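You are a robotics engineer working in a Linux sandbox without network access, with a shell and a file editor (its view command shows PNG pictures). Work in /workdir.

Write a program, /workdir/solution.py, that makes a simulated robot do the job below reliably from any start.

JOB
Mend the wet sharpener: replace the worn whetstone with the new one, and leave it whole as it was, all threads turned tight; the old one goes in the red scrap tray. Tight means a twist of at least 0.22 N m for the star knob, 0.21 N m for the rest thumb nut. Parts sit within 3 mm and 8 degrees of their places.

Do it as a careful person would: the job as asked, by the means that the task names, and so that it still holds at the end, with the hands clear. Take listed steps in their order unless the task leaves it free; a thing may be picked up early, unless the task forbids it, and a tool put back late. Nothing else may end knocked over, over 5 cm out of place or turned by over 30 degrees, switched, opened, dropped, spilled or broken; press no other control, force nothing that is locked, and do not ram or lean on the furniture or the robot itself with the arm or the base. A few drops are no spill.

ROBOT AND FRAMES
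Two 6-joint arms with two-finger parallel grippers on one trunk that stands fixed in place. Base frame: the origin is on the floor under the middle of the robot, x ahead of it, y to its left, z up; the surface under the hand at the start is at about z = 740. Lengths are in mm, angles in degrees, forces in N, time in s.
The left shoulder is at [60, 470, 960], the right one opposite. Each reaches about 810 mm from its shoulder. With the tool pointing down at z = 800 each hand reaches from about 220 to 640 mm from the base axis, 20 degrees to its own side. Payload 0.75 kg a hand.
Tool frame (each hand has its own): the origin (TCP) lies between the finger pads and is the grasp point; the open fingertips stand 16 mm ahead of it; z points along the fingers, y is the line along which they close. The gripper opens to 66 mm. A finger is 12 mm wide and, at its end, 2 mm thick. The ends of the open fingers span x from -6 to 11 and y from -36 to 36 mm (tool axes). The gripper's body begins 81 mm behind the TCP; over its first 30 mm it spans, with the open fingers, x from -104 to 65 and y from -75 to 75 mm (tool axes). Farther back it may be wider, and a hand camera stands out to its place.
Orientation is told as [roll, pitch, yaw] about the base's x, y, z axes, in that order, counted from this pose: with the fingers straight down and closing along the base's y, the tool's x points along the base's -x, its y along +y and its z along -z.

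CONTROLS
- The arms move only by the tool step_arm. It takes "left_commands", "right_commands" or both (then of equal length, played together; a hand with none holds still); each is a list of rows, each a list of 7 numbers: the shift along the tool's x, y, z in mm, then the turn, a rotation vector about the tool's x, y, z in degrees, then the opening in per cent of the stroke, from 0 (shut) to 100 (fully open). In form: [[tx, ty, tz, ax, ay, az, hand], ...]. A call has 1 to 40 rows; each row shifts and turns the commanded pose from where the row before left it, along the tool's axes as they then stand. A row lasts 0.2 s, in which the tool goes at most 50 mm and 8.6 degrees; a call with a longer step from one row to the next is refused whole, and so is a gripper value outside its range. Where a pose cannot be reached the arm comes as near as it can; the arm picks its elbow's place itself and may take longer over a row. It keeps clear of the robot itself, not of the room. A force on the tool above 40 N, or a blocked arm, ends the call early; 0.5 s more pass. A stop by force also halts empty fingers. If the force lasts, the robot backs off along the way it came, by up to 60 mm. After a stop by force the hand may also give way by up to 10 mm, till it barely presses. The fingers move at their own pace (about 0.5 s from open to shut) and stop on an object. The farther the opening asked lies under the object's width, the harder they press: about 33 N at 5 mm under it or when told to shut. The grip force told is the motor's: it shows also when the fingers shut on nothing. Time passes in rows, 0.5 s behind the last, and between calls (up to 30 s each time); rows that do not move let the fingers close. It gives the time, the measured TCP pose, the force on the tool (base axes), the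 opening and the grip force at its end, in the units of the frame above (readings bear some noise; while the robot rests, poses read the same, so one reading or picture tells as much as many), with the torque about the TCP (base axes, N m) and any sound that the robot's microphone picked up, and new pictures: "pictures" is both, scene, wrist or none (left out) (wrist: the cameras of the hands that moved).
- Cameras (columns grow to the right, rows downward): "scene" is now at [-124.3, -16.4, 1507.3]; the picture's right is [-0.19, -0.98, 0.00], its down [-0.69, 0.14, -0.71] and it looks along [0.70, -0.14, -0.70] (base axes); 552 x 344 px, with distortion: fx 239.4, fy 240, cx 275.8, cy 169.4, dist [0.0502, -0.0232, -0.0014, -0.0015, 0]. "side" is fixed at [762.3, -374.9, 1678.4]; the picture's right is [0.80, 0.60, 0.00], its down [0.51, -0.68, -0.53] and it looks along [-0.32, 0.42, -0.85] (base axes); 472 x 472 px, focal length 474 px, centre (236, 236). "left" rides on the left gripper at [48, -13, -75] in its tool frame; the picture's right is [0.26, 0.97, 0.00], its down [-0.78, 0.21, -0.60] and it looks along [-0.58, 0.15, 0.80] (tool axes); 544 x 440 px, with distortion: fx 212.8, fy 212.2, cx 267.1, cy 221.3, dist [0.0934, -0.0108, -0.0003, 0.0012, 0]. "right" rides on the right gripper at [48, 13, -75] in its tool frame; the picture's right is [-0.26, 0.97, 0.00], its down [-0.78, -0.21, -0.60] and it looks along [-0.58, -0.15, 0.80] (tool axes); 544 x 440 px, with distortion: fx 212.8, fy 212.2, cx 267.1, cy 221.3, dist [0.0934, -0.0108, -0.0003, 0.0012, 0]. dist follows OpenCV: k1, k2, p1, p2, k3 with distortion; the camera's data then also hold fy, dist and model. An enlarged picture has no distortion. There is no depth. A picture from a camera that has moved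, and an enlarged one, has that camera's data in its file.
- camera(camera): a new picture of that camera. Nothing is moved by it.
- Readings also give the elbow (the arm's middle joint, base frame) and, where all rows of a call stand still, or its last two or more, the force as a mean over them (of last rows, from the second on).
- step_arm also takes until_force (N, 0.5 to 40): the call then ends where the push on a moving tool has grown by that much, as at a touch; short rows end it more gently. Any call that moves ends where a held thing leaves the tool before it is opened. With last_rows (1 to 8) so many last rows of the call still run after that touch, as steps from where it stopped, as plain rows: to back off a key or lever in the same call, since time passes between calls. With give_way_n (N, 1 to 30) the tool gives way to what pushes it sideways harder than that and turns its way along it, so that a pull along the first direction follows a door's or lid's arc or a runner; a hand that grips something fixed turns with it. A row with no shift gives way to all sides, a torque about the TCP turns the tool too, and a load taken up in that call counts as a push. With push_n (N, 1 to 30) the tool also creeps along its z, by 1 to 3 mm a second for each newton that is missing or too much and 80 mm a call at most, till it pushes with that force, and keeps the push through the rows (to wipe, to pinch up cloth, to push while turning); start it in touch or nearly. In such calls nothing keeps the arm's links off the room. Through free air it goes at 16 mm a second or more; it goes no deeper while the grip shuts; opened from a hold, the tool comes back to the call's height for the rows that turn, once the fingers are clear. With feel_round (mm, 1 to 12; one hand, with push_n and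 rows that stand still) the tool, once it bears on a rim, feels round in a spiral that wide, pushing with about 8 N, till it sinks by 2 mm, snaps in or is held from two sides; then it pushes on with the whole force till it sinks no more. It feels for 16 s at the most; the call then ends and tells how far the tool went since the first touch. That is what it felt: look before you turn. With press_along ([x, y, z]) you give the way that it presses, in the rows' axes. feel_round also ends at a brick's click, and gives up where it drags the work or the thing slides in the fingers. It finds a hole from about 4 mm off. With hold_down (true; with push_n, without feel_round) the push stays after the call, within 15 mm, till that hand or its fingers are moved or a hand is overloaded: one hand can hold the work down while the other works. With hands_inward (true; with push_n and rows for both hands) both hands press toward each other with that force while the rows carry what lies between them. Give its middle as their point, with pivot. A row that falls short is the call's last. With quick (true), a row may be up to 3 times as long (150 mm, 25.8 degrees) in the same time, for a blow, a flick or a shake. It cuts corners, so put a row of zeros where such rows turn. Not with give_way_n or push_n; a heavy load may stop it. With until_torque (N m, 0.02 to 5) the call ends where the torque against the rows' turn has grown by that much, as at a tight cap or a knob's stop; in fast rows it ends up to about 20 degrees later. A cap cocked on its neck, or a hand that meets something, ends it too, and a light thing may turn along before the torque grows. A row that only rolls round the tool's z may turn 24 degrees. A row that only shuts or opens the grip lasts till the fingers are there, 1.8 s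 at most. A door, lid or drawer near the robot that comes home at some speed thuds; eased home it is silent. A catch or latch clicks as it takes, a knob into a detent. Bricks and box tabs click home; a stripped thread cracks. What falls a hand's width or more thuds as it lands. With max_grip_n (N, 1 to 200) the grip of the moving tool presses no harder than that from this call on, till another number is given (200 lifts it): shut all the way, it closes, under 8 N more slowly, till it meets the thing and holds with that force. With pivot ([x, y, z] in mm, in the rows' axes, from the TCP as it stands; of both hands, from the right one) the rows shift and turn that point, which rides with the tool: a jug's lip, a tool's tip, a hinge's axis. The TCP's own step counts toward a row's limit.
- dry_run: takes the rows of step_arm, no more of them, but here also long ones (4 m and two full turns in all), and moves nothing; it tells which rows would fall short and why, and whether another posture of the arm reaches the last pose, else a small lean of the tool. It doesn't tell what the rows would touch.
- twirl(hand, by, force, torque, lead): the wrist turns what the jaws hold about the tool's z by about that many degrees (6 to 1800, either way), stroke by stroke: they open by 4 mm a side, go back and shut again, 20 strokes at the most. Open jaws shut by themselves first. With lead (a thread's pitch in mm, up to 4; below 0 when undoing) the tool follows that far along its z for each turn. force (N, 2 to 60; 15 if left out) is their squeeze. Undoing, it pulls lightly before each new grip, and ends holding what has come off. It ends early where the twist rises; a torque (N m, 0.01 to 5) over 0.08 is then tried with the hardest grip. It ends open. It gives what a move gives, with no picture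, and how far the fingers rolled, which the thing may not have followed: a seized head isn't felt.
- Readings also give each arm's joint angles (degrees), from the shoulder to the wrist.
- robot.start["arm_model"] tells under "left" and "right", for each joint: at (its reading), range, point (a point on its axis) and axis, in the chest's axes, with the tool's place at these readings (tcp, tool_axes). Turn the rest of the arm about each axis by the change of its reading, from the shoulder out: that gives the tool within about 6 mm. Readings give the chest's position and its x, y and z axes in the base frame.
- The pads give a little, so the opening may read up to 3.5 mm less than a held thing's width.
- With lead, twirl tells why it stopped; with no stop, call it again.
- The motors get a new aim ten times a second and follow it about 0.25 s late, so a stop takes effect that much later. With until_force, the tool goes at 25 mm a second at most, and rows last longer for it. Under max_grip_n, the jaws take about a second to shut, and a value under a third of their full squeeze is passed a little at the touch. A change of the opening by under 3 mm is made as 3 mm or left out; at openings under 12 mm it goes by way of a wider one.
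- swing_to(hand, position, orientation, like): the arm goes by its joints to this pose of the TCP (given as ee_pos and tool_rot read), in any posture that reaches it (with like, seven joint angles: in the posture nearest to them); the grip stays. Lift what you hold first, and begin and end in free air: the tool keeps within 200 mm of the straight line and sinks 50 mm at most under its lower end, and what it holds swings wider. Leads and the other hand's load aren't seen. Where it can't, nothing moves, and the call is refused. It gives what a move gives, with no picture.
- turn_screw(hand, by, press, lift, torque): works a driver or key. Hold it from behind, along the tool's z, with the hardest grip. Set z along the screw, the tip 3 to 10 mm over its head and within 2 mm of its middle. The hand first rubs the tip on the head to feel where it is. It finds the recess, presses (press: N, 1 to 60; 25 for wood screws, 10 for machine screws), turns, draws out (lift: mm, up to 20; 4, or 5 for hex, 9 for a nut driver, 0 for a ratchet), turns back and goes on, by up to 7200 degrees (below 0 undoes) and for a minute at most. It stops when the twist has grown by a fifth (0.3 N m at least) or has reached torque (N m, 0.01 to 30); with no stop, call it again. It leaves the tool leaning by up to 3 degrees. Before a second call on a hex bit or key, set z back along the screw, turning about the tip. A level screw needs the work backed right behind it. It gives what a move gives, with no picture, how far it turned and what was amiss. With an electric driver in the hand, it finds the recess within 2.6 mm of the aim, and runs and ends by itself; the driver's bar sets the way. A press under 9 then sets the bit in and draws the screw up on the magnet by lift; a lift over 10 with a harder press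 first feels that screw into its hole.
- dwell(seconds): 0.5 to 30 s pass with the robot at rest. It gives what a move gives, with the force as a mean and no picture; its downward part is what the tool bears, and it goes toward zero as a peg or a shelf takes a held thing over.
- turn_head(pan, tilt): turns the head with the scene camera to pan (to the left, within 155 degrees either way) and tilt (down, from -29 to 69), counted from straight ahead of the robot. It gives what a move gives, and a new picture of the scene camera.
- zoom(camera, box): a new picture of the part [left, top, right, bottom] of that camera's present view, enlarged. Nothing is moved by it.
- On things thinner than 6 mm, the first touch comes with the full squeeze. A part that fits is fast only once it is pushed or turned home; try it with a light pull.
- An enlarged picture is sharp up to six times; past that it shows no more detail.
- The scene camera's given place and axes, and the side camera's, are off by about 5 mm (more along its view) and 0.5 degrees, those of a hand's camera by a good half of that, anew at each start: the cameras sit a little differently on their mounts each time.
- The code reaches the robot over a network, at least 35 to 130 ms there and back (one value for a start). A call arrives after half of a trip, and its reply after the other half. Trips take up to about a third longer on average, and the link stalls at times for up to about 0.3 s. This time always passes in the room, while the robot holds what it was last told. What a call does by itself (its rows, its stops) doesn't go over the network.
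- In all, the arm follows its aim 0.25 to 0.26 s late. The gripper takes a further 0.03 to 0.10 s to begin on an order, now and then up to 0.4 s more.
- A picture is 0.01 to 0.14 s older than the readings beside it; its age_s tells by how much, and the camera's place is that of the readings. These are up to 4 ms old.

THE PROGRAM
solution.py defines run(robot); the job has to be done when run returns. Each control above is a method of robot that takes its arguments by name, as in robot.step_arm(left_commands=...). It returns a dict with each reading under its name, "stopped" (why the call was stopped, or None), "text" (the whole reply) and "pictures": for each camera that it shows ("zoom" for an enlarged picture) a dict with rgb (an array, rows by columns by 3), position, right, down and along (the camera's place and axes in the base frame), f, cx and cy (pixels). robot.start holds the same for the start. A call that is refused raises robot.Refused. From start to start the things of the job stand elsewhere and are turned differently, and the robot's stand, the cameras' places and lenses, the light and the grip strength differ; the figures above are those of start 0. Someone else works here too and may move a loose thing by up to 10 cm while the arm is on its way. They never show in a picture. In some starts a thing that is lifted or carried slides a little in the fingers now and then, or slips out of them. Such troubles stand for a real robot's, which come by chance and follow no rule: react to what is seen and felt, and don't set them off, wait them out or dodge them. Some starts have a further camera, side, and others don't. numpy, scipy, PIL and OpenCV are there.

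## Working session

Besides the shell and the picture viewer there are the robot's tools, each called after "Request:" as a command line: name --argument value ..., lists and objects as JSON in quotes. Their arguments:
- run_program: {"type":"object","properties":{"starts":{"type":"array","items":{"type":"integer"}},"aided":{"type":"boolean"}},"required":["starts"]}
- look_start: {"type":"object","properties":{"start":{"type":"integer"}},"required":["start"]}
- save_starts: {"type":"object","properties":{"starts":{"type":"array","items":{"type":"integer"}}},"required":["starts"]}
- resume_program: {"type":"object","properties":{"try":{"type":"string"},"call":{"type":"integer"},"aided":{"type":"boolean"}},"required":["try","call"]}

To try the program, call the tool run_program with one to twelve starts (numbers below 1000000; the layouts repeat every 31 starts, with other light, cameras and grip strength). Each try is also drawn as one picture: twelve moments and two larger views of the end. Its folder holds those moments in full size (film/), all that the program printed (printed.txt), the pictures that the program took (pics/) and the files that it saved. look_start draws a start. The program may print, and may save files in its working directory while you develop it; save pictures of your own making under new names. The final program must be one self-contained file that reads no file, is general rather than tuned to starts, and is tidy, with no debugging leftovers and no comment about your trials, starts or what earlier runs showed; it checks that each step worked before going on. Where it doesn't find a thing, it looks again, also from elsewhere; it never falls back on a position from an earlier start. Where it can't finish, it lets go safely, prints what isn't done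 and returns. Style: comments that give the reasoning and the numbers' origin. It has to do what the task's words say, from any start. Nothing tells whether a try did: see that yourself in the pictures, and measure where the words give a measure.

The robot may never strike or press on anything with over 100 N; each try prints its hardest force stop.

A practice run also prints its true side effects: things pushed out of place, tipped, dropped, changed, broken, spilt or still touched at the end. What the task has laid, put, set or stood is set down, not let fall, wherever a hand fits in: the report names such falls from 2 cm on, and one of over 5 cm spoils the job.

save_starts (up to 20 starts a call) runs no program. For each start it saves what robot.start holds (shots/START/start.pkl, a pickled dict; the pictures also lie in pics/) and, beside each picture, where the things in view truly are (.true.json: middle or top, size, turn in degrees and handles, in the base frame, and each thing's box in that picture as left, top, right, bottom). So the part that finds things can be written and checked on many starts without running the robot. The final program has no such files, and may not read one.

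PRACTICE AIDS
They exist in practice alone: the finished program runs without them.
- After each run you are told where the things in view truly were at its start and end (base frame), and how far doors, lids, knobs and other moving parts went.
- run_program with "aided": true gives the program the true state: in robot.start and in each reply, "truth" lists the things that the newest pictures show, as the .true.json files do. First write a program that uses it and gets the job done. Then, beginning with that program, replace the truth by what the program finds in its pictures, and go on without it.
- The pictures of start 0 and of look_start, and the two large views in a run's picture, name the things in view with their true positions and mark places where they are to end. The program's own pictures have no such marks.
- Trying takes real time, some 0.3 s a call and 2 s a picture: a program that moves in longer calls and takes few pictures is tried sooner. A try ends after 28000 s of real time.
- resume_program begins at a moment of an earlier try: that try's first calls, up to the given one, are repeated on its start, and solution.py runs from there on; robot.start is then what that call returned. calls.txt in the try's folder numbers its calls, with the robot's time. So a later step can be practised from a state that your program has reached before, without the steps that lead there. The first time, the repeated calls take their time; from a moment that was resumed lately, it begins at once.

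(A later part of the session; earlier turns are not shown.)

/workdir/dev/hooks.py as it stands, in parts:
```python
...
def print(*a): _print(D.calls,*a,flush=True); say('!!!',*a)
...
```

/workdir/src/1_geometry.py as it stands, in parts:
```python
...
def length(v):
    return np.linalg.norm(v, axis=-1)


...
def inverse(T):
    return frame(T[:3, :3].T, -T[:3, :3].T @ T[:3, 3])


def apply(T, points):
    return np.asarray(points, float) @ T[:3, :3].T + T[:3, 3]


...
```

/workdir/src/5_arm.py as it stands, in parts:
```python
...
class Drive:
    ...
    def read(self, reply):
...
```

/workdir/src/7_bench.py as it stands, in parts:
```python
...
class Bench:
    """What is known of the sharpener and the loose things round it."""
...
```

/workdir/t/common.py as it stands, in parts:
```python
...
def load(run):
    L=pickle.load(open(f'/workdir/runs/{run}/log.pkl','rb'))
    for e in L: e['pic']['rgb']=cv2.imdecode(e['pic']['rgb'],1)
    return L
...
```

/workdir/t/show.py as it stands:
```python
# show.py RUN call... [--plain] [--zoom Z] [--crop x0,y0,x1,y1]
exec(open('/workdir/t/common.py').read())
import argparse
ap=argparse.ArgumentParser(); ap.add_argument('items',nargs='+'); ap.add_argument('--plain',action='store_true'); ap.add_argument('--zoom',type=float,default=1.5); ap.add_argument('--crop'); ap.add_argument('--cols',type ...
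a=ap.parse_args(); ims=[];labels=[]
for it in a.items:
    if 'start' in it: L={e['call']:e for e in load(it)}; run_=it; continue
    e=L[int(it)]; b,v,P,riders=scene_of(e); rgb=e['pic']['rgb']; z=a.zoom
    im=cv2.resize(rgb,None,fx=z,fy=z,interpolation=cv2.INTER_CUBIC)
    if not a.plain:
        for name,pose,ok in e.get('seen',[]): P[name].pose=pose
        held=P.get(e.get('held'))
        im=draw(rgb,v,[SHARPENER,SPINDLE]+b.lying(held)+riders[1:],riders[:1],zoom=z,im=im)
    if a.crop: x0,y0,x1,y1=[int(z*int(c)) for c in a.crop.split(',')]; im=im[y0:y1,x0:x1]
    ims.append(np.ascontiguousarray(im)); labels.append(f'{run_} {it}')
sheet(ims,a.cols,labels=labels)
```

View /workdir/v/a.png

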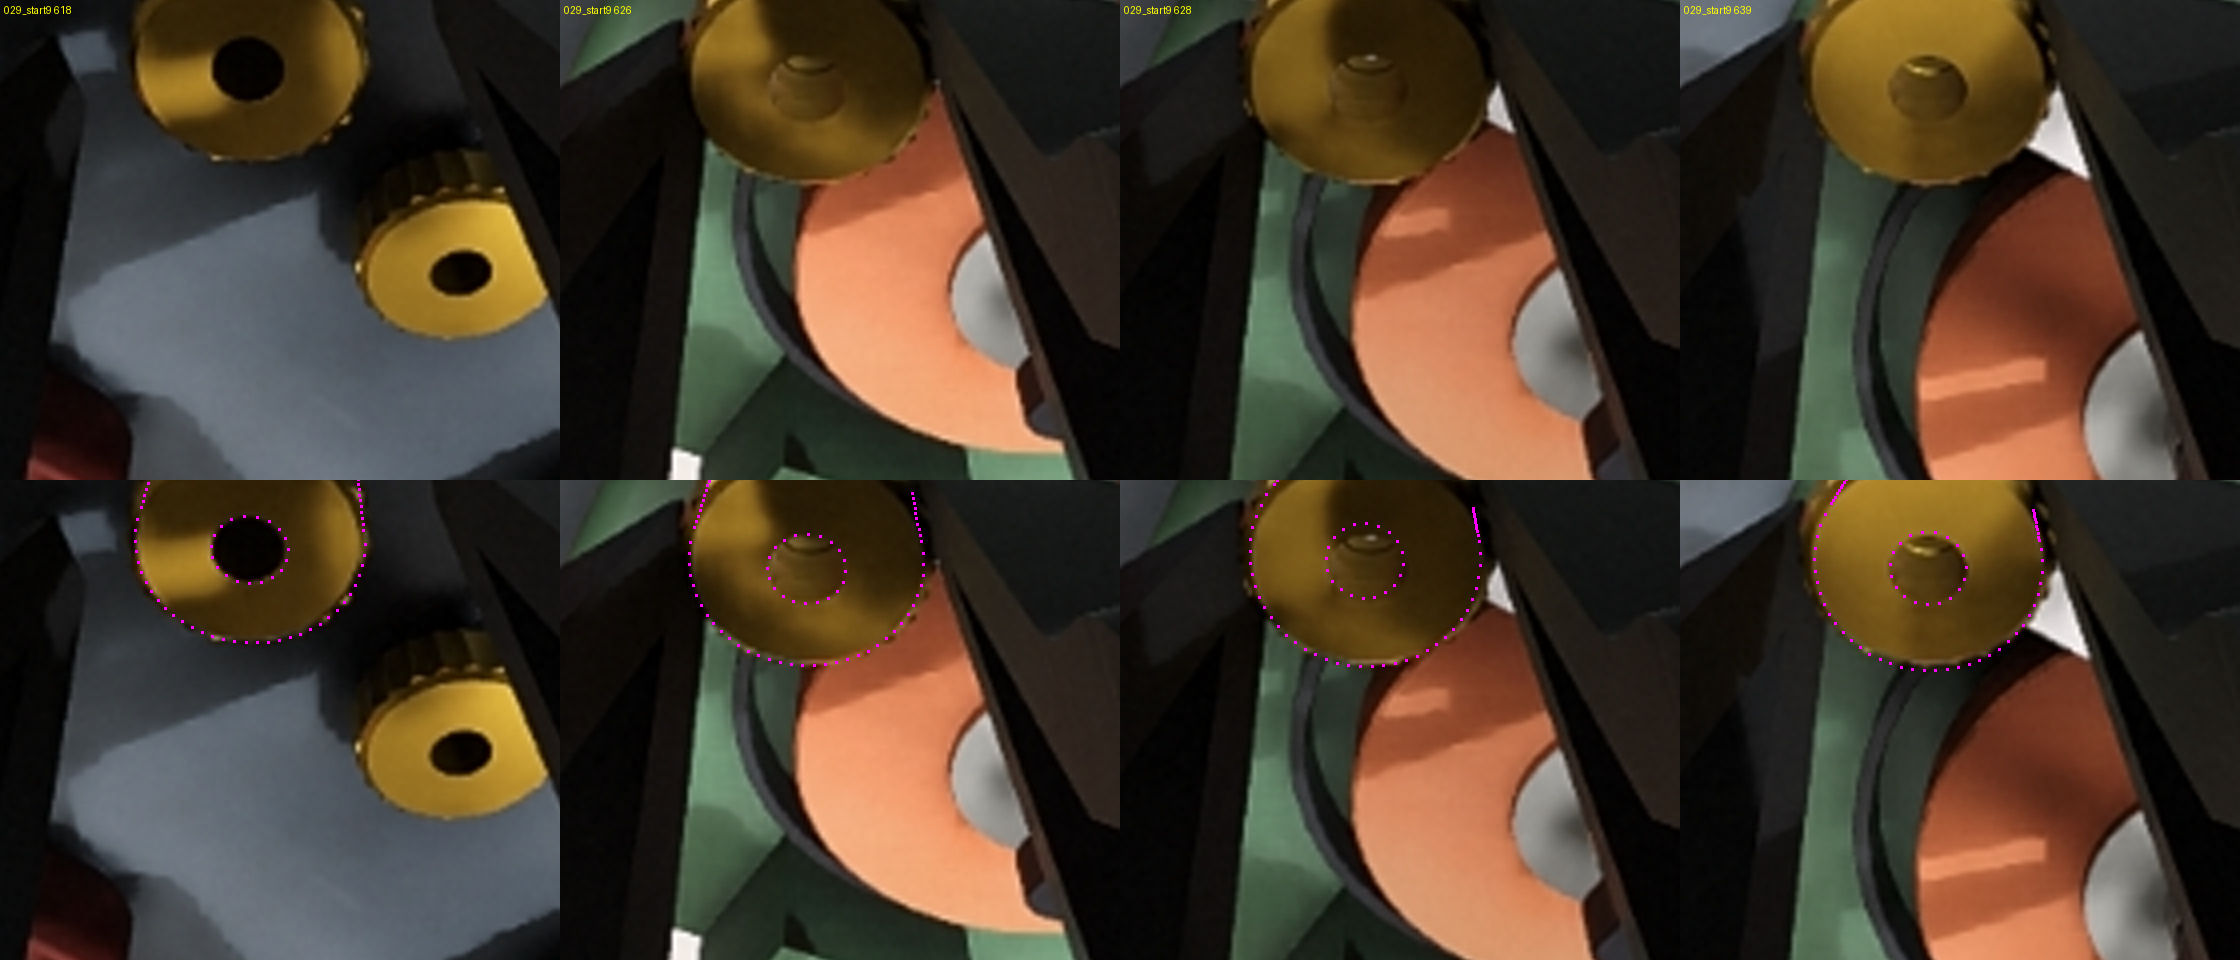

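```bash
cd /workdir && cat > t/inhand.py <<'EOF'
# true place of held parts in the (believed) tool frame against the pose believed at the grip
exec(open('/workdir/t/common.py').read())
NAMES={'drip feeder':'drip feeder','left thumb nut':'rest thumb nut','right thumb nut':'rest thumb nut','tool rest':'tool rest','star knob':'star knob','stone flange':'stone flange','worn stone':'worn whetstone','new stone':'new whetstone','scrap tray':'red scrap tray'}
P={p.name:p for p in Bench(None).parts}
def centre(part): return np.array([-22 if 'feeder' in part.name else 0,0,part.height/2])
def truth(e,part,pose):
    T=[t for t in e['truth'] if t['name']==NAMES[part.name] and 'centre' in t]
    if not T: return None,None
    c=apply(pose,centre(part)); t=min(T,key=lambda t:length(t['centre']-e['origin']-c)); return t['centre']-e['origin'],t
if __name__=='__main__':
  for run in sys.argv[1:]:
    first=None; out=[]
    for e in load(run):
        if not e.get('held'): first=None; continue
        p=P[e['held']]
        new=first is None
        if new: first=e['inhand']
        c,t=truth(e,p,e['tool']@e['inhand'])
        if c is None: continue
        true=apply(inverse(e['tool']),c); d=true-apply(first,centre(p)); f=apply(e.get('inhand2',e['inhand']),centre(p))-true
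        if new: out.append(f"{e['call']} {p.name[:12]:12s} true-grip {d.round(1)} tilt {t['tilt']} fit-true {f.round(1)}")
    print(run); print('  '+'\n  '.join(out))
EOF
python3 t/inhand.py 029_start1 029_start3 029_start4 029_start7 029_start8 029_start9 027_start0 027_start2 027_start7
```

```text
029_start1
  46 drip feeder  true-grip [-0.   0.4 -0.5] tilt 0 fit-true [ 0.5 -0.6 -0.2]
  142 left thumb n true-grip [ 1.5  0.  -0.9] tilt 0 fit-true [-1.7 -0.2  1.7]
  224 right thumb  true-grip [ 0.1  1.  -0.5] tilt 0 fit-true [ 1.7 -0.8 -1.4]
  251 tool rest    true-grip [ 0.2 -0.4  1.2] tilt 0 fit-true [-0.2  0.2 -1.3]
  334 star knob    true-grip [ 0.2  0.7 -0.6] tilt 0 fit-true [-0.2 -0.5  1.7]
  365 stone flange true-grip [ 0.9 -0.9 -1.9] tilt 0 fit-true [ 0.1  0.7 -0.7]
  390 worn stone   true-grip [ 2.2 -0.7  4.1] tilt 2 fit-true [-0.2  0.6 -1.2]
  415 new stone    true-grip [ 1.8 -0.9 -1.6] tilt 1 fit-true [-1.2 -0.   1.1]
  472 new stone    true-grip [ 0.9 -1.2 -0.1] tilt 2 fit-true [-0.4  0.4 -0.2]
  518 new stone    true-grip [ 0.9 -0.8 -0.4] tilt 1 fit-true [ 0.4  0.7 -0.1]
  582 new stone    true-grip [ 0.9 -1.3 -1.2] tilt 2 fit-true [0.5 0.  0. ]
029_start3
  45 drip feeder  true-grip [ 1.2  2.5 -0.3] tilt 0 fit-true [-1.3 -0.5  0.1]
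  124 left thumb n true-grip [ 2.5 -1.3 -1.1] tilt 0 fit-true [-2.5  1.3  1.1]
  214 right thumb  true-grip [0.8 0.  0.1] tilt 0 fit-true [ 1.   0.7 -1.8]
  244 tool rest    true-grip [0.6 0.1 1.8] tilt 0 fit-true [-0.4 -0.3 -1.9]
  342 star knob    true-grip [ 0.3 -0.6 -0.4] tilt 0 fit-true [-3.2  1.2  4.2]
  377 stone flange true-grip [ 1.2  0.4 -0. ] tilt 0 fit-true [ 0.1 -0.3 -1.4]
  409 worn stone   true-grip [ 0.5 -0.5  1.5] tilt 1 fit-true [-0.1 -0.3 -1.3]
  434 new stone    true-grip [ 1.5  1.8 -0.9] tilt 1 fit-true [-0.  -0.1  0.4]
  461 stone flange true-grip [ 0.6  0.  -0.1] tilt 0 fit-true [-0.4  0.2  0.2]
029_start4
  43 drip feeder  true-grip [ 0.4 -1.1 -0.8] tilt 1 fit-true [-0.3  0.5  0.5]
  129 left thumb n true-grip [-1.  -0.9 -2.3] tilt 0 fit-true [0.3 0.5 3.6]
  220 right thumb  true-grip [ 1.6 -0.3 -2.8] tilt 0 fit-true [-0.5  0.2  1.3]
  248 tool rest    true-grip [ 1.1 -1.7 -1.8] tilt 0 fit-true [-1.4  1.1  2.1]
  331 star knob    true-grip [-0.4 -1.  -0.9] tilt 0 fit-true [0.4 1.  0.9]
  363 stone flange true-grip [ 2.5 -0.4 -2.6] tilt 1 fit-true [-1.4  0.5  1.1]
  389 worn stone   true-grip [-0.2  0.3 -0.8] tilt 0 fit-true [ 0.3 -0.3  0.6]
  415 new stone    true-grip [0.6 0.1 0.6] tilt 1 fit-true [ 0.4 -0.4 -1.2]
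  444 new stone    true-grip [-0.   0.1  0.5] tilt 0 fit-true [ 0.6  0.  -1.4]
  473 stone flange true-grip [ 0.   0.3 -0.2] tilt 0 fit-true [-0.1 -0.5  1. ]
  507 star knob    true-grip [ 0.7 -0.3 -0.6] tilt 1 fit-true [-0.2  0.2  0.5]
  607 tool rest    true-grip [-0.2 -0.1  0.2] tilt 1 fit-true [0.2 0.3 0.2]
  647 right thumb  true-grip [ 0.3 -0.7 -0.2] tilt 1 fit-true [-0.3  0.7  0.2]
  747 left thumb n true-grip [-0.5  1.6  2.1] tilt 0 fit-true [ 0.8 -0.6 -1.7]
  851 drip feeder  true-grip [ 0.2  0.5 -0.6] tilt 1 fit-true [0.9 0.  0.2]
029_start7
  43 drip feeder  true-grip [-1.2  0.5 -0.2] tilt 0 fit-true [ 0.1  0.1 -0.3]
  118 left thumb n true-grip [ 1.  -0.6 -0.9] tilt 0 fit-true [-1.   0.7  1.4]
  200 right thumb  true-grip [-0.3  1.1 -0.3] tilt 0 fit-true [-0.6 -0.9  0.8]
  228 tool rest    true-grip [0.3 0.4 0.4] tilt 0 fit-true [-1.2 -0.1 -1. ]
  311 star knob    true-grip [-0.4  0.4 -0.3] tilt 1 fit-true [ 0.4 -0.4  0.3]
  341 stone flange true-grip [ 0.4 -0.5 -0.6] tilt 0 fit-true [ 0.3 -0.2 -0.6]
  366 worn stone   true-grip [ 0.2 -0.4  1.2] tilt 0 fit-true [-0.1  0.1 -1.3]
  391 new stone    true-grip [ 0.6  1.  -0.9] tilt 1 fit-true [0.9 0.2 0.3]
  454 stone flange true-grip [0.7 0.6 5.2] tilt 1 fit-true [-0.5 -0.4 -0.9]
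029_start8
  46 drip feeder  true-grip [-0.6  0.3 -1.8] tilt 0 fit-true [ 1.1 -1.   1.3]
  125 left thumb n true-grip [ 0.4 -0.6  0.2] tilt 0 fit-true [-0.9  0.4  0.9]
  204 right thumb  true-grip [ 0.5 -0.3 -0.9] tilt 0 fit-true [0.5 0.3 0.3]
  232 tool rest    true-grip [ 0.8 -0.4  0.6] tilt 0 fit-true [-0.9  0.6 -0.5]
  324 star knob    true-grip [-0.4 -0.3 -0.7] tilt 1 fit-true [0.8 0.  0.1]
  356 stone flange true-grip [ 1.8 -1.2 -0.5] tilt 0 fit-true [-0.2  0.9 -0.7]
  380 worn stone   true-grip [ 0.3 -1.7  0.1] tilt 0 fit-true [ 0.4  1.  -0.4]
  406 new stone    true-grip [ 1.   1.1 -0.1] tilt 0 fit-true [-0.6 -0.   0.6]
  439 stone flange true-grip [1.3 0.4 1.1] tilt 1 fit-true [-1.1  0.  -2.7]
029_start9
  43 drip feeder  true-grip [0.9 0.8 0.5] tilt 0 fit-true [-0.9 -0.7 -0.4]
  125 left thumb n true-grip [-1.   0.3 -1.6] tilt 0 fit-true [ 0.9 -0.3  1.5]
  204 right thumb  true-grip [ 0.5  0.2 -0.5] tilt 0 fit-true [-0.  -0.7 -0.3]
  231 tool rest    true-grip [ 0.2 -0.7  0.1] tilt 0 fit-true [-0.1  0.6 -0.3]
  316 star knob    true-grip [-0.7 -0.2 -0.4] tilt 0 fit-true [0.7 0.2 0.4]
  346 stone flange true-grip [ 0.5  0.  -0.3] tilt 0 fit-true [-0.3 -0.3 -0.2]
  373 worn stone   true-grip [ 0.6 -0.   0.1] tilt 0 fit-true [ 0.1  0.  -0.3]
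  402 new stone    true-grip [ 0.8  0.5 -0.1] tilt 1 fit-true [ 0.5  0.1 -0.1]
  476 stone flange true-grip [ 0.5  0.1 -0.3] tilt 0 fit-true [-0.4  0.2  0.6]
  507 star knob    true-grip [-0.1 -0.3  0.5] tilt 0 fit-true [ 0.2 -0.  -0.4]
  593 tool rest    true-grip [-0.   0.6 -0.1] tilt 0 fit-true [ 0.5 -0.4  0.8]
  626 right thumb  true-grip [-0.7  0.1  0.6] tilt 0 fit-true [-1.4 -0.9  1.9]
  774 right thumb  true-grip [-1.2 -0.  -0.7] tilt 0 fit-true [ 0.1 -0.4  2.1]
027_start0
  47 drip feeder  true-grip [ 0.7 -0.4  0.6] tilt 1 fit-true [-0.2 -0.3 -0.6]
  115 left thumb n true-grip [ 1.  -0.9  0.2] tilt 0 fit-true [-1.6  0.3  0.4]
  200 right thumb  true-grip [-0.6  2.  -0.5] tilt 0 fit-true [ 0.3 -1.4  0.7]
  229 tool rest    true-grip [-0.3  0.8  1. ] tilt 0 fit-true [-0.6 -0.  -1.6]
  315 star knob    true-grip [ 0.8  0.5 -0.2] tilt 0 fit-true [-0.7 -0.5  0.7]
  344 stone flange true-grip [1.5 1.  5.9] tilt 0 fit-true [ 0.1 -0.8 -1. ]
027_start2
  45 drip feeder  true-grip [ 0.8 -0.8 -0.8] tilt 1 fit-true [-0.1  0.1  1.3]
  137 left thumb n true-grip [-0.  -1.8 -0.5] tilt 1 fit-true [-0.4  2.1  1.5]
  232 right thumb  true-grip [-0.4  0.4 -1. ] tilt 0 fit-true [-0.3  0.   1.7]
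  263 tool rest    true-grip [-0.6  0.4  0.8] tilt 0 fit-true [ 0.5 -0.2 -0.7]
  359 star knob    true-grip [-1.  -0.1 -0.6] tilt 1 fit-true [0.3 0.2 1.5]
  390 stone flange true-grip [ 2.4 -0.6  0.3] tilt 0 fit-true [-1.3 -0.1 -1.2]
027_start7
  70 drip feeder  true-grip [-0.   0.8 -2.2] tilt 1 fit-true [-0.5  0.4  0.4]
  149 left thumb n true-grip [ 0.4 -1.5 -0.5] tilt 0 fit-true [-1.6  0.9  0.7]
  231 right thumb  true-grip [ 0.1 -0.1  0.2] tilt 0 fit-true [ 0.7 -0.4 -0.6]
  259 tool rest    true-grip [-0.1  0.1  1.3] tilt 0 fit-true [-0.3 -0.4 -1.5]
  340 star knob    true-grip [-0.2  0.3 -0.9] tilt 0 fit-true [ 0.3 -0.1  0.7]
  370 stone flange true-grip [ 0.5 -0.3 -0.9] tilt 0 fit-true [-0.1  0.  -0.9]
```

```bash
cd /workdir && sed -n '/===== 16/,$p' runs/029_start9/dbg.txt | cut -c1-200 | sed -n '82,135p'; python3 t/show.py 029_start9 727 --zoom 2 --plain --cols 1; python3 - <<'EOF'
exec(open('/workdir/t/common.py').read())
L=load('029_start1'); print([ (e['call'],e['kind'],e.get('held')) for e in L if e['call']>412 and e['call']<480])
EOF
```

```text
 726   slide True 14:(0.4,0.0,0.8) 28:(0.1,-0.5,-1.3) rot [-0.18 -0.03 -0.01] F [-1.0, -1.1, -1.6]
 727   look r 0.9 256 innov [-0.04 -0.42 -0.76  0.36  0.01 -0.01] at [-48. -93. 178.]
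 727   UNSEEN right thumb nut 0.38 15 [-45.51 -91.51 122.41] err [ 2.1  0.7 -9.6] yaw 0.0/63.0 tilt 3.2/27 BAD
 727   seen right thumb nut 0.69 35 [-48.61 -90.03 128.15] err [-0.7  1.9 -3.8] yaw -0.0/63.0 tilt 0.9/27 BAD
 727 !!! Trying to fit the right thumb nut: it does not sit in its place.
 730   travel [-47. -95. 170.] tilt 0 yaw 54 miss [ 0.05 -0.47 -1.08 -0.27  0.18 -0.03] bias [ 0.1  -0.13  0.22 -0.07  0.33 -0.2 ] play [ 0.06  0.08  0.18 -0.1  -0.02  0.06]
 731   look r 0.89 217 innov [-0.36 -0.15  1.21 -0.31 -0.1  -0.1 ] at [-48. -96. 159.]
 731   UNSEEN right thumb nut 0.29 15 [-48.23 -90.62 130.13] err [-0.1  1.2 -1.9] yaw -0.0/63.0 tilt 1.8/27
 731   UNSEEN right thumb nut 0.55 27 [-45.99 -91.64 126.24] err [ 1.9  0.3 -5.8] yaw -0.0/63.0 tilt 0.6/27 BAD
 733   look r 0.91 254 innov [ 0.21 -0.11 -0.62  0.26  0.16  0.01] at [-47. -95. 232.]
 733   UNSEEN right thumb nut 0.57 21 [-48.44 -89.95 128.26] err [-0.5  2.1 -3.7] yaw -0.0/63.0 tilt 0.7/27 BAD
 733   UNSEEN right thumb nut 0.59 22 [-47.46 -88.35 123.98] err [ 0.5  3.6 -8. ] yaw -0.0/63.0 tilt 0.5/27 BAD
 733   seen right thumb nut 0.61 23 [-48.09 -89.1  127.93] err [-0.3  2.9 -4.1] yaw -0.0/63.0 tilt 1.3/27 BAD
 733 !!! Trying to fit the right thumb nut: it is not on its thread, or the hand cannot stand over it.
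 736   travel [-47. -95. 170.] tilt 0 yaw 54 miss [ 1.73 -0.14  1.17 -0.19 -0.21  0.19] bias [ 0.12 -0.19  0.27 -0.02  0.18 -0.29] play [ 0.06  0.09  0.14 -0.07 -0.04  0.03]
 737   look r 0.9 215 innov [-0.27  0.13  0.91 -0.33 -0.21 -0.02] at [-51. -97. 156.]
 737   UNSEEN right thumb nut 0.22 11 [-48.2  -89.1  126.65] err [-0.3  2.9 -5.3] yaw -0.0/63.0 tilt 0.4/27 BAD
 737   UNSEEN right thumb nut 0.25 12 [-47.49 -87.41 124.21] err [ 0.5  4.6 -7.8] yaw -0.0/63.0 tilt 0.3/27 BAD
 739   look r 0.91 243 innov [ 0.21 -0.19 -0.39  0.2   0.16  0.02] at [-51. -97. 228.]
 739   UNSEEN right thumb nut 0.46 17 [-47.92 -89.22 125.52] err [ 0.   2.8 -6.5] yaw -0.0/63.0 tilt 0.3/27 BAD
 739   UNSEEN right thumb nut 0.59 22 [-48.46 -90.91 129.66] err [-0.5  1.1 -2.3] yaw -0.0/63.0 tilt 0.2/27
 739   seen right thumb nut 0.63 24 [-49.57 -92.03 134.92] err [-1.8 -0.   2.9] yaw -0.0/63.0 tilt 1.5/27
 739 !!! Trying to fit the right thumb nut: it is not on its thread, or the hand cannot stand over it.
 742   travel [-47. -95. 170.] tilt 0 yaw 54 miss [ 0.96 -0.53  1.07  0.07 -0.37 -0.11] bias [ 0.12 -0.18  0.26  0.03  0.22 -0.29] play [ 0.06  0.06  0.15 -0.06 -0.02  0.  ]
 743   look r 0.87 209 innov [-0.25 -0.04  0.55 -0.32 -0.1  -0.1 ] at [-49. -96. 157.]
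 743   UNSEEN right thumb nut 0.51 27 [-49.45 -92.62 132.36] err [-1.4 -0.9  0.4] yaw -0.0/63.0 tilt 1.7/27
 743   UNSEEN right thumb nut 0.45 25 [-53.82 -94.71 140.49] err [-5.7 -2.8  8.5] yaw 0.0/63.0 tilt 1.0/27 BAD
 745   look r 0.91 248 innov [ 0.38  0.06 -0.41  0.26  0.15 -0.03] at [-49. -96. 228.]
 745   UNSEEN right thumb nut 0.59 22 [-49.59 -91.92 134.43] err [-1.7  0.2  2.4] yaw -0.0/63.0 tilt 0.7/27
 745   UNSEEN right thumb nut 0.62 23 [-49.64 -91.76 134.4 ] err [-1.7  0.3  2.4] yaw -0.0/63.0 tilt 0.6/27
 745   seen right thumb nut 0.62 23 [-49.36 -91.76 134.3 ] err [-1.6  0.3  2.3] yaw 0.0/63.0 tilt 1.6/27
 745 !!! Trying to fit the right thumb nut: it is not on its thread, or the hand cannot stand over it.
 748   travel [-47. -95. 170.] tilt 0 yaw 54 miss [0.35 0.28 0.42 0.01 0.04 0.  ] bias [ 0.12 -0.24  0.38  0.03 -0.01 -0.26] play [ 0.06  0.05  0.15 -0.06 -0.   -0.01]
 749   look r 0.89 213 innov [ 0.02  0.17  0.67 -0.3  -0.16 -0.04] at [-49. -97. 158.]
 749   UNSEEN right thumb nut 0.45 24 [-49.02 -92.46 131.32] err [-0.9 -0.7 -0.7] yaw 0.0/63.0 tilt 2.0/27
 749   UNSEEN right thumb nut 0.47 26 [-53.36 -94.62 139.66] err [-5.3 -2.7  7.7] yaw 0.0/63.0 tilt 1.0/27 BAD
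 751   look r 0.9 247 innov [-0.01 -0.07 -0.59  0.21  0.15 -0.01] at [-48. -97. 229.]
 751   UNSEEN right thumb nut 0.59 22 [-49.23 -91.73 132.03] err [-1.2  0.3  0. ] yaw 0.0/63.0 tilt 0.3/27
 751   UNSEEN right thumb nut 0.57 21 [-50.61 -89.47 133.06] err [-2.5  2.5  1.1] yaw 0.0/63.0 tilt 0.5/27
 751   UNSEEN right thumb nut 0.54 20 [-49.51 -92.11 133.79] err [-1.6 -0.   1.8] yaw 0.0/63.0 tilt 1.0/27
 752   travel [-103. -439.  286.] tilt 4 yaw -5 miss [-0.17  0.17  0.32 -0.05  0.17  0.03] bias [ 0.07 -0.17  0.32  0.08  0.06 -0.3 ] play [ 0.05  0.07  0.13 -0.06 -0.01 -0.01]
 754   seen right thumb nut 0.91 29 [-100.7  -179.91   15.8 ] err [-8.5  5.9 15.8] yaw 0.0/91.0 tilt 1.8/0 BAD
 754 !!! Trying to fit the right thumb nut: it is not on its thread, or the hand cannot stand over it.
 757   travel [-101. -179.   65.] tilt 6 yaw 120 miss [-0.68 -0.67  0.07 -0.08 -0.16  0.23] bias [ 0.02 -0.12  0.19  0.13  0.16 -0.3 ] play [ 0.06  0.06  0.14 -0.08 -0.   -0.02]
 758   look r 0.9 146 innov [ 1.07  0.09 -0.02  0.05 -0.03  0.03] at [-101. -179.   54.]
 758   UNSEEN right thumb nut 0.12 6 [-100.71 -179.45   12.66] err [-8.7  6.6 12.7] yaw 0.0/91.0 tilt 0.1/0 BAD
 758   UNSEEN right thumb nut 0.1 5 [-100.44 -178.89   11.93] err [-8.4  7.1 11.9] yaw 0.0/91.0 tilt 0.0/0 BAD
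 760   look r 0.92 163 innov [-0.09 -0.02 -1.1   0.08  0.12  0.04] at [-100. -178.  125.]
 760   UNSEEN right thumb nut 0.14 5 [-100.95 -179.43   19.35] err [-9.   6.6 19.4] yaw 0.0/91.0 tilt 0.3/0 BAD
 760   seen right thumb nut 0.84 32 [ -91.51 -189.84   12.77] err [ 0.5 -3.8 12.8] yaw 0.0/91.0 tilt 0.2/0 BAD
 762   travel [ -90. -190.   62.] tilt 0 yaw -15 miss [ 0.53 -0.31 -0.52  0.01 -0.06 -0.02] bias [ 0.02 -0.11  0.08  0.22  0.3  -0.48] play [ 0.06  0.06  0.12 -0.05 -0.01  0.  ]
 763   look r 0.45 20 innov [ 0.56 -1.85  1.83 -0.78 -0.36 -0.09] at [ -92. -190.   51.]
 763   UNSEEN right thumb nut 0.28 13 [ -91.22 -187.34    9.68] err [ 0.8 -1.4  9.7] yaw 0.0/91.0 tilt 0.2/0 BAD
 763   seen right thumb nut 1.0 44 [ -94.64 -185.06    5.74] err [-2.5  0.8  5.7] yaw 0.0/91.0 tilt 1.2/0 BAD
[(415, 'look', 'new stone'), (421, 'look', 'new stone'), (434, 'look', None), (437, 'look', None), (442, 'look', None), (454, 'look', None), (456, 'look', None), (459, 'look', None), (464, 'look', None), (472, 'look', 'new stone'), (478, 'look', 'new stone')]
```

```bash
cd /workdir && sed -n '/===== 17/,$p' runs/029_start4/dbg.txt | cut -c1-200 | grep -v "travel\|settle"; grep -n "roll\|STOPPED" runs/029_start4/dbg.txt runs/029_start9/dbg.txt | cut -c1-150 | head -30
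```

```text
 633 ===== 17 fit the right thumb nut t 1043.9 wall 1781 cpu 49
 636   look r 0.88 21 innov [-1.7  -0.05 -0.55 -0.09  0.43  0.12] at [ -92. -229.   38.]
 636   seen right thumb nut 0.84 41 [ -94.16 -229.66   -0.54] err [ 0.8  0.4 -0.5] yaw 15.1/6.0 tilt 0.8/0
 639   slide True 13:(-0.4,-0.2,0.2) 4:(-0.6,-0.5,0.0) rot [0.11 0.06 0.47] F [0.0, -0.3, 1.3]
 640   look r 0.0 0 innov [0. 0. 0. 0. 0. 0.] at [ -94. -229.   13.]
 640   seen right thumb nut 0.81 47 [ -94.37 -229.54   -0.58] err [ 0.6  0.5 -0.6] yaw 15.1/6.0 tilt 0.4/0
 643   took right thumb nut 27.6 32.5 [ 1.83  0.29 19.8 ]
 645   slide True 4:(1.0,0.1,0.2) 7:(-0.1,-0.2,-0.2) rot [-0.01  0.1  -0.03] F [1.1, 0.7, -2.0]
 647   look r 0.91 227 innov [ 0.25  1.49  1.71 -0.65  0.18 -0.03] at [-46. -93. 151.]
 647   held right thumb nut 0.45 26 [0. 0. 0. 0. 0. 0.] err [-0.3  0.7 -0.2] yaw 0.1/-8.0 tilt 0.2/1
 649   look r 0.91 222 innov [ 0.05  0.39  1.18 -0.73  0.24 -0.05] at [-47. -94. 141.]
 649   held right thumb nut 0.52 31 [ 0.93 -0.75  0.51  0.21  3.59 -0.  ] err [ 0.6 -0.1 -1.3] yaw -0.2/-8.0 tilt 3.6/1
 655   slide True 10:(-0.8,0.1,1.6) 7:(-1.0,-0.6,0.5) 4:(-0.2,-0.4,0.5) 1:(-0.4,0.6,0.3) -2:(-0.7,0.3,-1.1) rot [-0.27  0.41  0.27] F [2.9, -0.6, 8.0]
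 659   slide True 14:(-0.0,-0.2,-0.9) 28:(-0.6,-0.8,-1.3) rot [-0.11  0.04 -0.13] F [-0.7, 0.2, -2.3]
 660   look r 0.9 258 innov [ 0.46  0.42  0.48 -0.25  0.01  0.01] at [-47. -94. 166.]
 660   seen right thumb nut 0.78 38 [-46.39 -95.63 127.92] err [ 0.4 -0.6 -0.1] yaw -0.3/-8.0 tilt 1.3/0
 660 ===== 18 tighten the right thumb nut t 1079.6 wall 1837 cpu 50
 662   look r 0.96 294 innov [ 0.28  0.69 -0.23  0.07  0.41 -0.15] at [-48. -96. 160.]
 662   seen right thumb nut 0.78 38 [-46.34 -95.78 126.85] err [ 0.7 -0.7 -1.1] yaw -0.3/-8.0 tilt 0.3/0
 665   slide True 13:(0.6,-0.0,-0.1) 2:(0.5,0.7,1.1) rot [-0.25 -0.2   0.31] F [0.3, 0.8, 1.7]
 666   look r 0.91 275 innov [ 0.32  0.53  0.63 -0.3   0.21 -0.07] at [-50. -96. 131.]
 710 STOPPED stopped in row 25 (right hand): the torque grew by the amount asked; the commanded pose is now the measured one
 710    roll 288 q5 62.19 twist 0.25 gap 27.0
 713    roll -6 q5 -16.11 twist 0.02 gap 43.9
 714    roll 6 q5 -11.07 twist -0.07 gap 43.9
 716    roll 2 q5 -9.81 twist -0.3 gap 27.8
 717    roll 2 q5 -7.67 twist -0.27 gap 27.6
 718    roll 2 q5 -5.61 twist -0.23 gap 27.6
 719    roll 2 q5 -3.1 twist -0.19 gap 27.3
 720    roll 2 q5 -1.2 twist -0.11 gap 27.0
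 721    roll 2 q5 0.8 twist -0.26 gap 27.0
 722    roll 2 q5 2.5 twist -0.33 gap 27.0
 723    roll 2 q5 4.11 twist -0.4 gap 27.0
 729   slide True 14:(1.0,-0.8,1.2) 28:(1.4,-0.8,2.1) rot [ 0.06 -0.59 -0.34] F [0.1, -0.5, -2.3]
 730   look r 0.95 292 innov [ 0.01 -0.01 -0.3   0.21  0.09  0.07] at [-51. -94. 158.]
 730   seen right thumb nut 0.73 36 [-46.88 -95.38 120.28] err [ 0.2 -0.5 -0.7] yaw -0.3/-43.0 tilt 1.0/0
 730 ===== 19 fit the left thumb nut t 1202.2 wall 2084 cpu 51
 733   look r 0.23 6 innov [-1.86 -0.91 -1.32 -0.21  0.73 -0.29] at [ -96. -186.   31.]
 733   seen left thumb nut 0.86 42 [ -94.26 -188.      0.27] err [-1.2 -0.   0.3] yaw 15.1/73.0 tilt 0.5/0
 738   slide True 13:(0.2,-0.0,-0.1) 4:(0.4,-1.1,-1.1) rot [-0.12 -0.13  0.18] F [0.6, 0.2, 1.1]
 739   look r 0.67 6 innov [-1.14  0.03 -1.28  0.02  0.57 -0.  ] at [ -95. -187.   17.]
 739   seen left thumb nut 0.89 48 [ -93.25 -187.73    1.47] err [-0.1  0.1  1.5] yaw 15.1/73.0 tilt 1.5/0
 743   took left thumb nut 27.8 32.7 [ 1.62 -0.49 22.14]
 745   slide True 4:(-1.3,-1.3,-1.2) 7:(0.1,0.1,-1.1) rot [-0.17  0.26 -0.1 ] F [1.6, 1.0, -1.9]
 747   look r 0.92 236 innov [ 0.58 -0.68  1.63  0.65 -0.07 -0.01] at [-49.  94. 152.]
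 747   held left thumb nut 0.73 40 [ 0.6   0.97  0.41  0.15  2.72 -0.  ] err [-0.9 -0.1  1.7] yaw 0.2/57.0 tilt 3.0/0
 749   look r 0.95 246 innov [ 0.35 -0.8   0.9   0.56 -0.    0.  ] at [-48.  95. 142.]
 749   held left thumb nut 0.67 37 [-0.64 -0.23  0.75 -0.65  0.21  0.03] err [-1.  -0.4  0.4] yaw -0.0/57.0 tilt 0.4/3
 754   slide True 10:(0.5,-0.8,2.0) 7:(0.3,-0.8,-0.3) 4:(0.3,-0.6,-0.0) 1:(0.2,0.1,0.5) -2:(0.3,0.0,-2.4) rot [ 0.13 -0.04  0.09] F [0.3, 1.3, 3.3]
 758   slide True 14:(-0.3,-0.8,0.5) 28:(-0.4,-1.3,0.6) rot [ 0.22 -0.18  0.04] F [0.0, 0.1, -1.5]
 759   look r 0.94 289 innov [-0.11 -0.45 -0.03  0.28  0.03  0.09] at [-48.  97. 169.]
 759   seen left thumb nut 0.83 40 [-47.08  95.02 128.57] err [-0.1  0.   0.6] yaw -0.1/57.0 tilt 0.1/0
 759 ===== 20 tighten the left thumb nut t 1239.9 wall 2144 cpu 51
 761   look r 0.87 183 innov [-0.1  -0.42  0.5   0.08 -0.04  0.03] at [-47.  94. 159.]
 761   seen left thumb nut 0.77 40 [-46.91  94.51 128.63] err [ 0.  -0.4  0.6] yaw -0.1/57.0 tilt 0.6/0
 764   slide True 13:(-0.3,-0.2,1.5) 2:(0.3,-0.4,1.6) rot [ 0.12 -0.2   0.31] F [0.5, 1.3, 0.2]
 765   look r 0.84 147 innov [ 0.38 -0.06  0.09  0.08 -0.06 -0.01] at [-49.  94. 131.]
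 810 STOPPED stopped in row 23 (right hand): the torque grew by the amount asked; the commanded pose is now the measured one
 810    roll 288 q5 26.04 twist 0.31 gap 26.8
 813    roll -6 q5 -52.58 twist 0.05 gap 43.9
 814    roll 6 q5 -47.27 twist -0.02 gap 43.9
 816    roll 2 q5 -45.86 twist -0.29 gap 27.8
 817    roll 2 q5 -43.79 twist -0.26 gap 27.6
 818    roll 2 q5 -41.99 twist -0.23 gap 27.6
 819    roll 2 q5 -39.76 twist -0.22 gap 27.3
 820    roll 2 q5 -37.47 twist -0.1 gap 27.0
 821    roll 2 q5 -35.9 twist -0.25 gap 27.0
 822    roll 2 q5 -33.99 twist -0.24 gap 27.0
 823    roll 2 q5 -32.19 twist -0.38 gap 27.0
 830   slide True 14:(-0.3,-0.5,1.1) 28:(-0.6,-1.4,0.2) rot [-0.3   0.19 -0.18] F [0.4, 1.2, -1.9]
 831   look r 0.89 201 innov [-0.49 -0.25 -0.11 -0.03 -0.04  0.05] at [-47.  95. 160.]
 831   seen left thumb nut 0.92 45 [-46.88  95.13 120.51] err [ 0.1  0.1 -0.5] yaw -0.1/40.0 tilt 0.1/0
 831 ===== 21 fit the drip feeder t 1355.4 wall 2392 cpu 52
 833   look r 0.83 182 innov [ 0.56  1.82  0.88  0.05  0.1  -0.07] at [ -87. -361.  129.]
 833   seen drip feeder 0.94 101 [ -91.6  -361.27   -2.34] err [-0.4  0.3 -2.1] yaw -0.3/0.0 tilt 0.8/0
 842   slide True 68:(0.4,0.2,0.4) 57:(0.9,-0.6,1.1) 46:(0.7,-0.7,0.1) 36:(0.7,-1.0,-0.3) 25:(2.0,-1.2,0.7) 15:(1.4,-0.3,-0.3) 4:(1.1,-0.8,1.7) rot [-0.19 -0.45 -0.32] F [-0.9, -0.3, 2.3]
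 843   look r 0.83 122 innov [-0.32  1.65 -1.2   0.24  0.09 -0.03] at [ -93. -360.   44.]
 843   seen drip feeder 0.94 168 [ -90.87 -359.8    -1.98] err [-0.5  0.2 -2.2] yaw 0.2/0.0 tilt 1.7/0
 847   took drip feeder 48.9 33.1 [ 9.12 -0.63 55.12]
 849   slide True 4:(-1.5,0.5,-1.3) 7:(-1.6,-0.1,-0.4) rot [-0.03  0.35 -0.29] F [2.3, 0.7, -2.6]
 851   look r 0.77 111 innov [ 0.58 -0.46  0.09  0.08  0.02 -0.04] at [118.   3. 133.]
 851   held drip feeder 0.9 163 [ 0.39  0.7  -0.2  -0.24 -1.21  0.09] err [-0.  -0.9 -0.3] yaw 0.1/0.0 tilt 1.8/1
 860   look r 0.75 105 innov [-0.34  0.13 -0.53 -0.01 -0.07  0.01] at [114.   0. 123.]
 860   held drip feeder 0.91 164 [-0.03 -0.07  0.15  0.06  0.02 -0.04] err [-0.9 -0.8 -0.4] yaw 0.4/0.0 tilt 0.1/1
 870   slide True 12:(0.5,0.4,-1.4) 9:(0.4,1.2,-1.3) 5:(0.5,0.5,-0.2) 2:(0.9,0.3,0.7) -2:(0.6,0.3,-1.6) rot [ 0.04 -0.06  0.07] F [2.2, 1.5, 7.7]
 879   slide True 14:(1.5,0.8,-0.4) 28:(0.9,1.4,0.5) 42:(0.7,0.6,0.5) 56:(-0.6,-0.3,-2.3) 70:(1.4,0.3,1.8) 84:(0.2,-0.1,-0.1) rot [-0.1  -0.08  0.08] F [7.0, 4.3, 1.3]
 880   look r 0.83 178 innov [-0.2  -0.28 -0.64  0.17 -0.31  0.06] at [112.   1. 236.]
 880   seen drip feeder 0.93 98 [113.63  -0.56 103.29] err [-0.4 -0.7  0.4] yaw 0.1/0.0 tilt 0.1/0
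 881 !!! END t 1429.1 wall 2502 cpu 53
runs/029_start4/dbg.txt:288: 571 STOPPED stopped in row 23 (right hand): the torque grew by the amount asked; the commanded pose is now the measured o
runs/029_start4/dbg.txt:289: 571    roll 288 q5 34.93 twist 0.29 gap 32.5
runs/029_start4/dbg.txt:290: 574    roll -6 q5 -43.07 twist 0.04 gap 52.5
runs/029_start4/dbg.txt:291: 575    roll 6 q5 -37.87 twist -0.05 gap 52.5
runs/029_start4/dbg.txt:292: 577    roll 2 q5 -36.47 twist -0.34 gap 32.5
runs/029_start4/dbg.txt:293: 578    roll 2 q5 -34.59 twist -0.31 gap 32.5
runs/029_start4/dbg.txt:294: 579    roll 2 q5 -32.37 twist -0.36 gap 32.5
runs/029_start4/dbg.txt:295: 580    roll 2 q5 -30.86 twist -0.33 gap 32.2
runs/029_start4/dbg.txt:296: 581    roll 2 q5 -28.68 twist -0.41 gap 32.2
runs/029_start4/dbg.txt:351: 710 STOPPED stopped in row 25 (right hand): the torque grew by the amount asked; the commanded pose is now the measured o
runs/029_start4/dbg.txt:352: 710    roll 288 q5 62.19 twist 0.25 gap 27.0
runs/029_start4/dbg.txt:353: 713    roll -6 q5 -16.11 twist 0.02 gap 43.9
runs/029_start4/dbg.txt:354: 714    roll 6 q5 -11.07 twist -0.07 gap 43.9
runs/029_start4/dbg.txt:355: 716    roll 2 q5 -9.81 twist -0.3 gap 27.8
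runs/029_start4/dbg.txt:356: 717    roll 2 q5 -7.67 twist -0.27 gap 27.6
runs/029_start4/dbg.txt:357: 718    roll 2 q5 -5.61 twist -0.23 gap 27.6
runs/029_start4/dbg.txt:358: 719    roll 2 q5 -3.1 twist -0.19 gap 27.3
runs/029_start4/dbg.txt:359: 720    roll 2 q5 -1.2 twist -0.11 gap 27.0
runs/029_start4/dbg.txt:360: 721    roll 2 q5 0.8 twist -0.26 gap 27.0
runs/029_start4/dbg.txt:361: 722    roll 2 q5 2.5 twist -0.33 gap 27.0
runs/029_start4/dbg.txt:362: 723    roll 2 q5 4.11 twist -0.4 gap 27.0
runs/029_start4/dbg.txt:394: 810 STOPPED stopped in row 23 (right hand): the torque grew by the amount asked; the commanded pose is now the measured o
runs/029_start4/dbg.txt:395: 810    roll 288 q5 26.04 twist 0.31 gap 26.8
runs/029_start4/dbg.txt:396: 813    roll -6 q5 -52.58 twist 0.05 gap 43.9
runs/029_start4/dbg.txt:397: 814    roll 6 q5 -47.27 twist -0.02 gap 43.9
runs/029_start4/dbg.txt:398: 816    roll 2 q5 -45.86 twist -0.29 gap 27.8
runs/029_start4/dbg.txt:399: 817    roll 2 q5 -43.79 twist -0.26 gap 27.6
runs/029_start4/dbg.txt:400: 818    roll 2 q5 -41.99 twist -0.23 gap 27.6
runs/029_start4/dbg.txt:401: 819    roll 2 q5 -39.76 twist -0.22 gap 27.3
runs/029_start4/dbg.txt:402: 820    roll 2 q5 -37.47 twist -0.1 gap 27.0
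```

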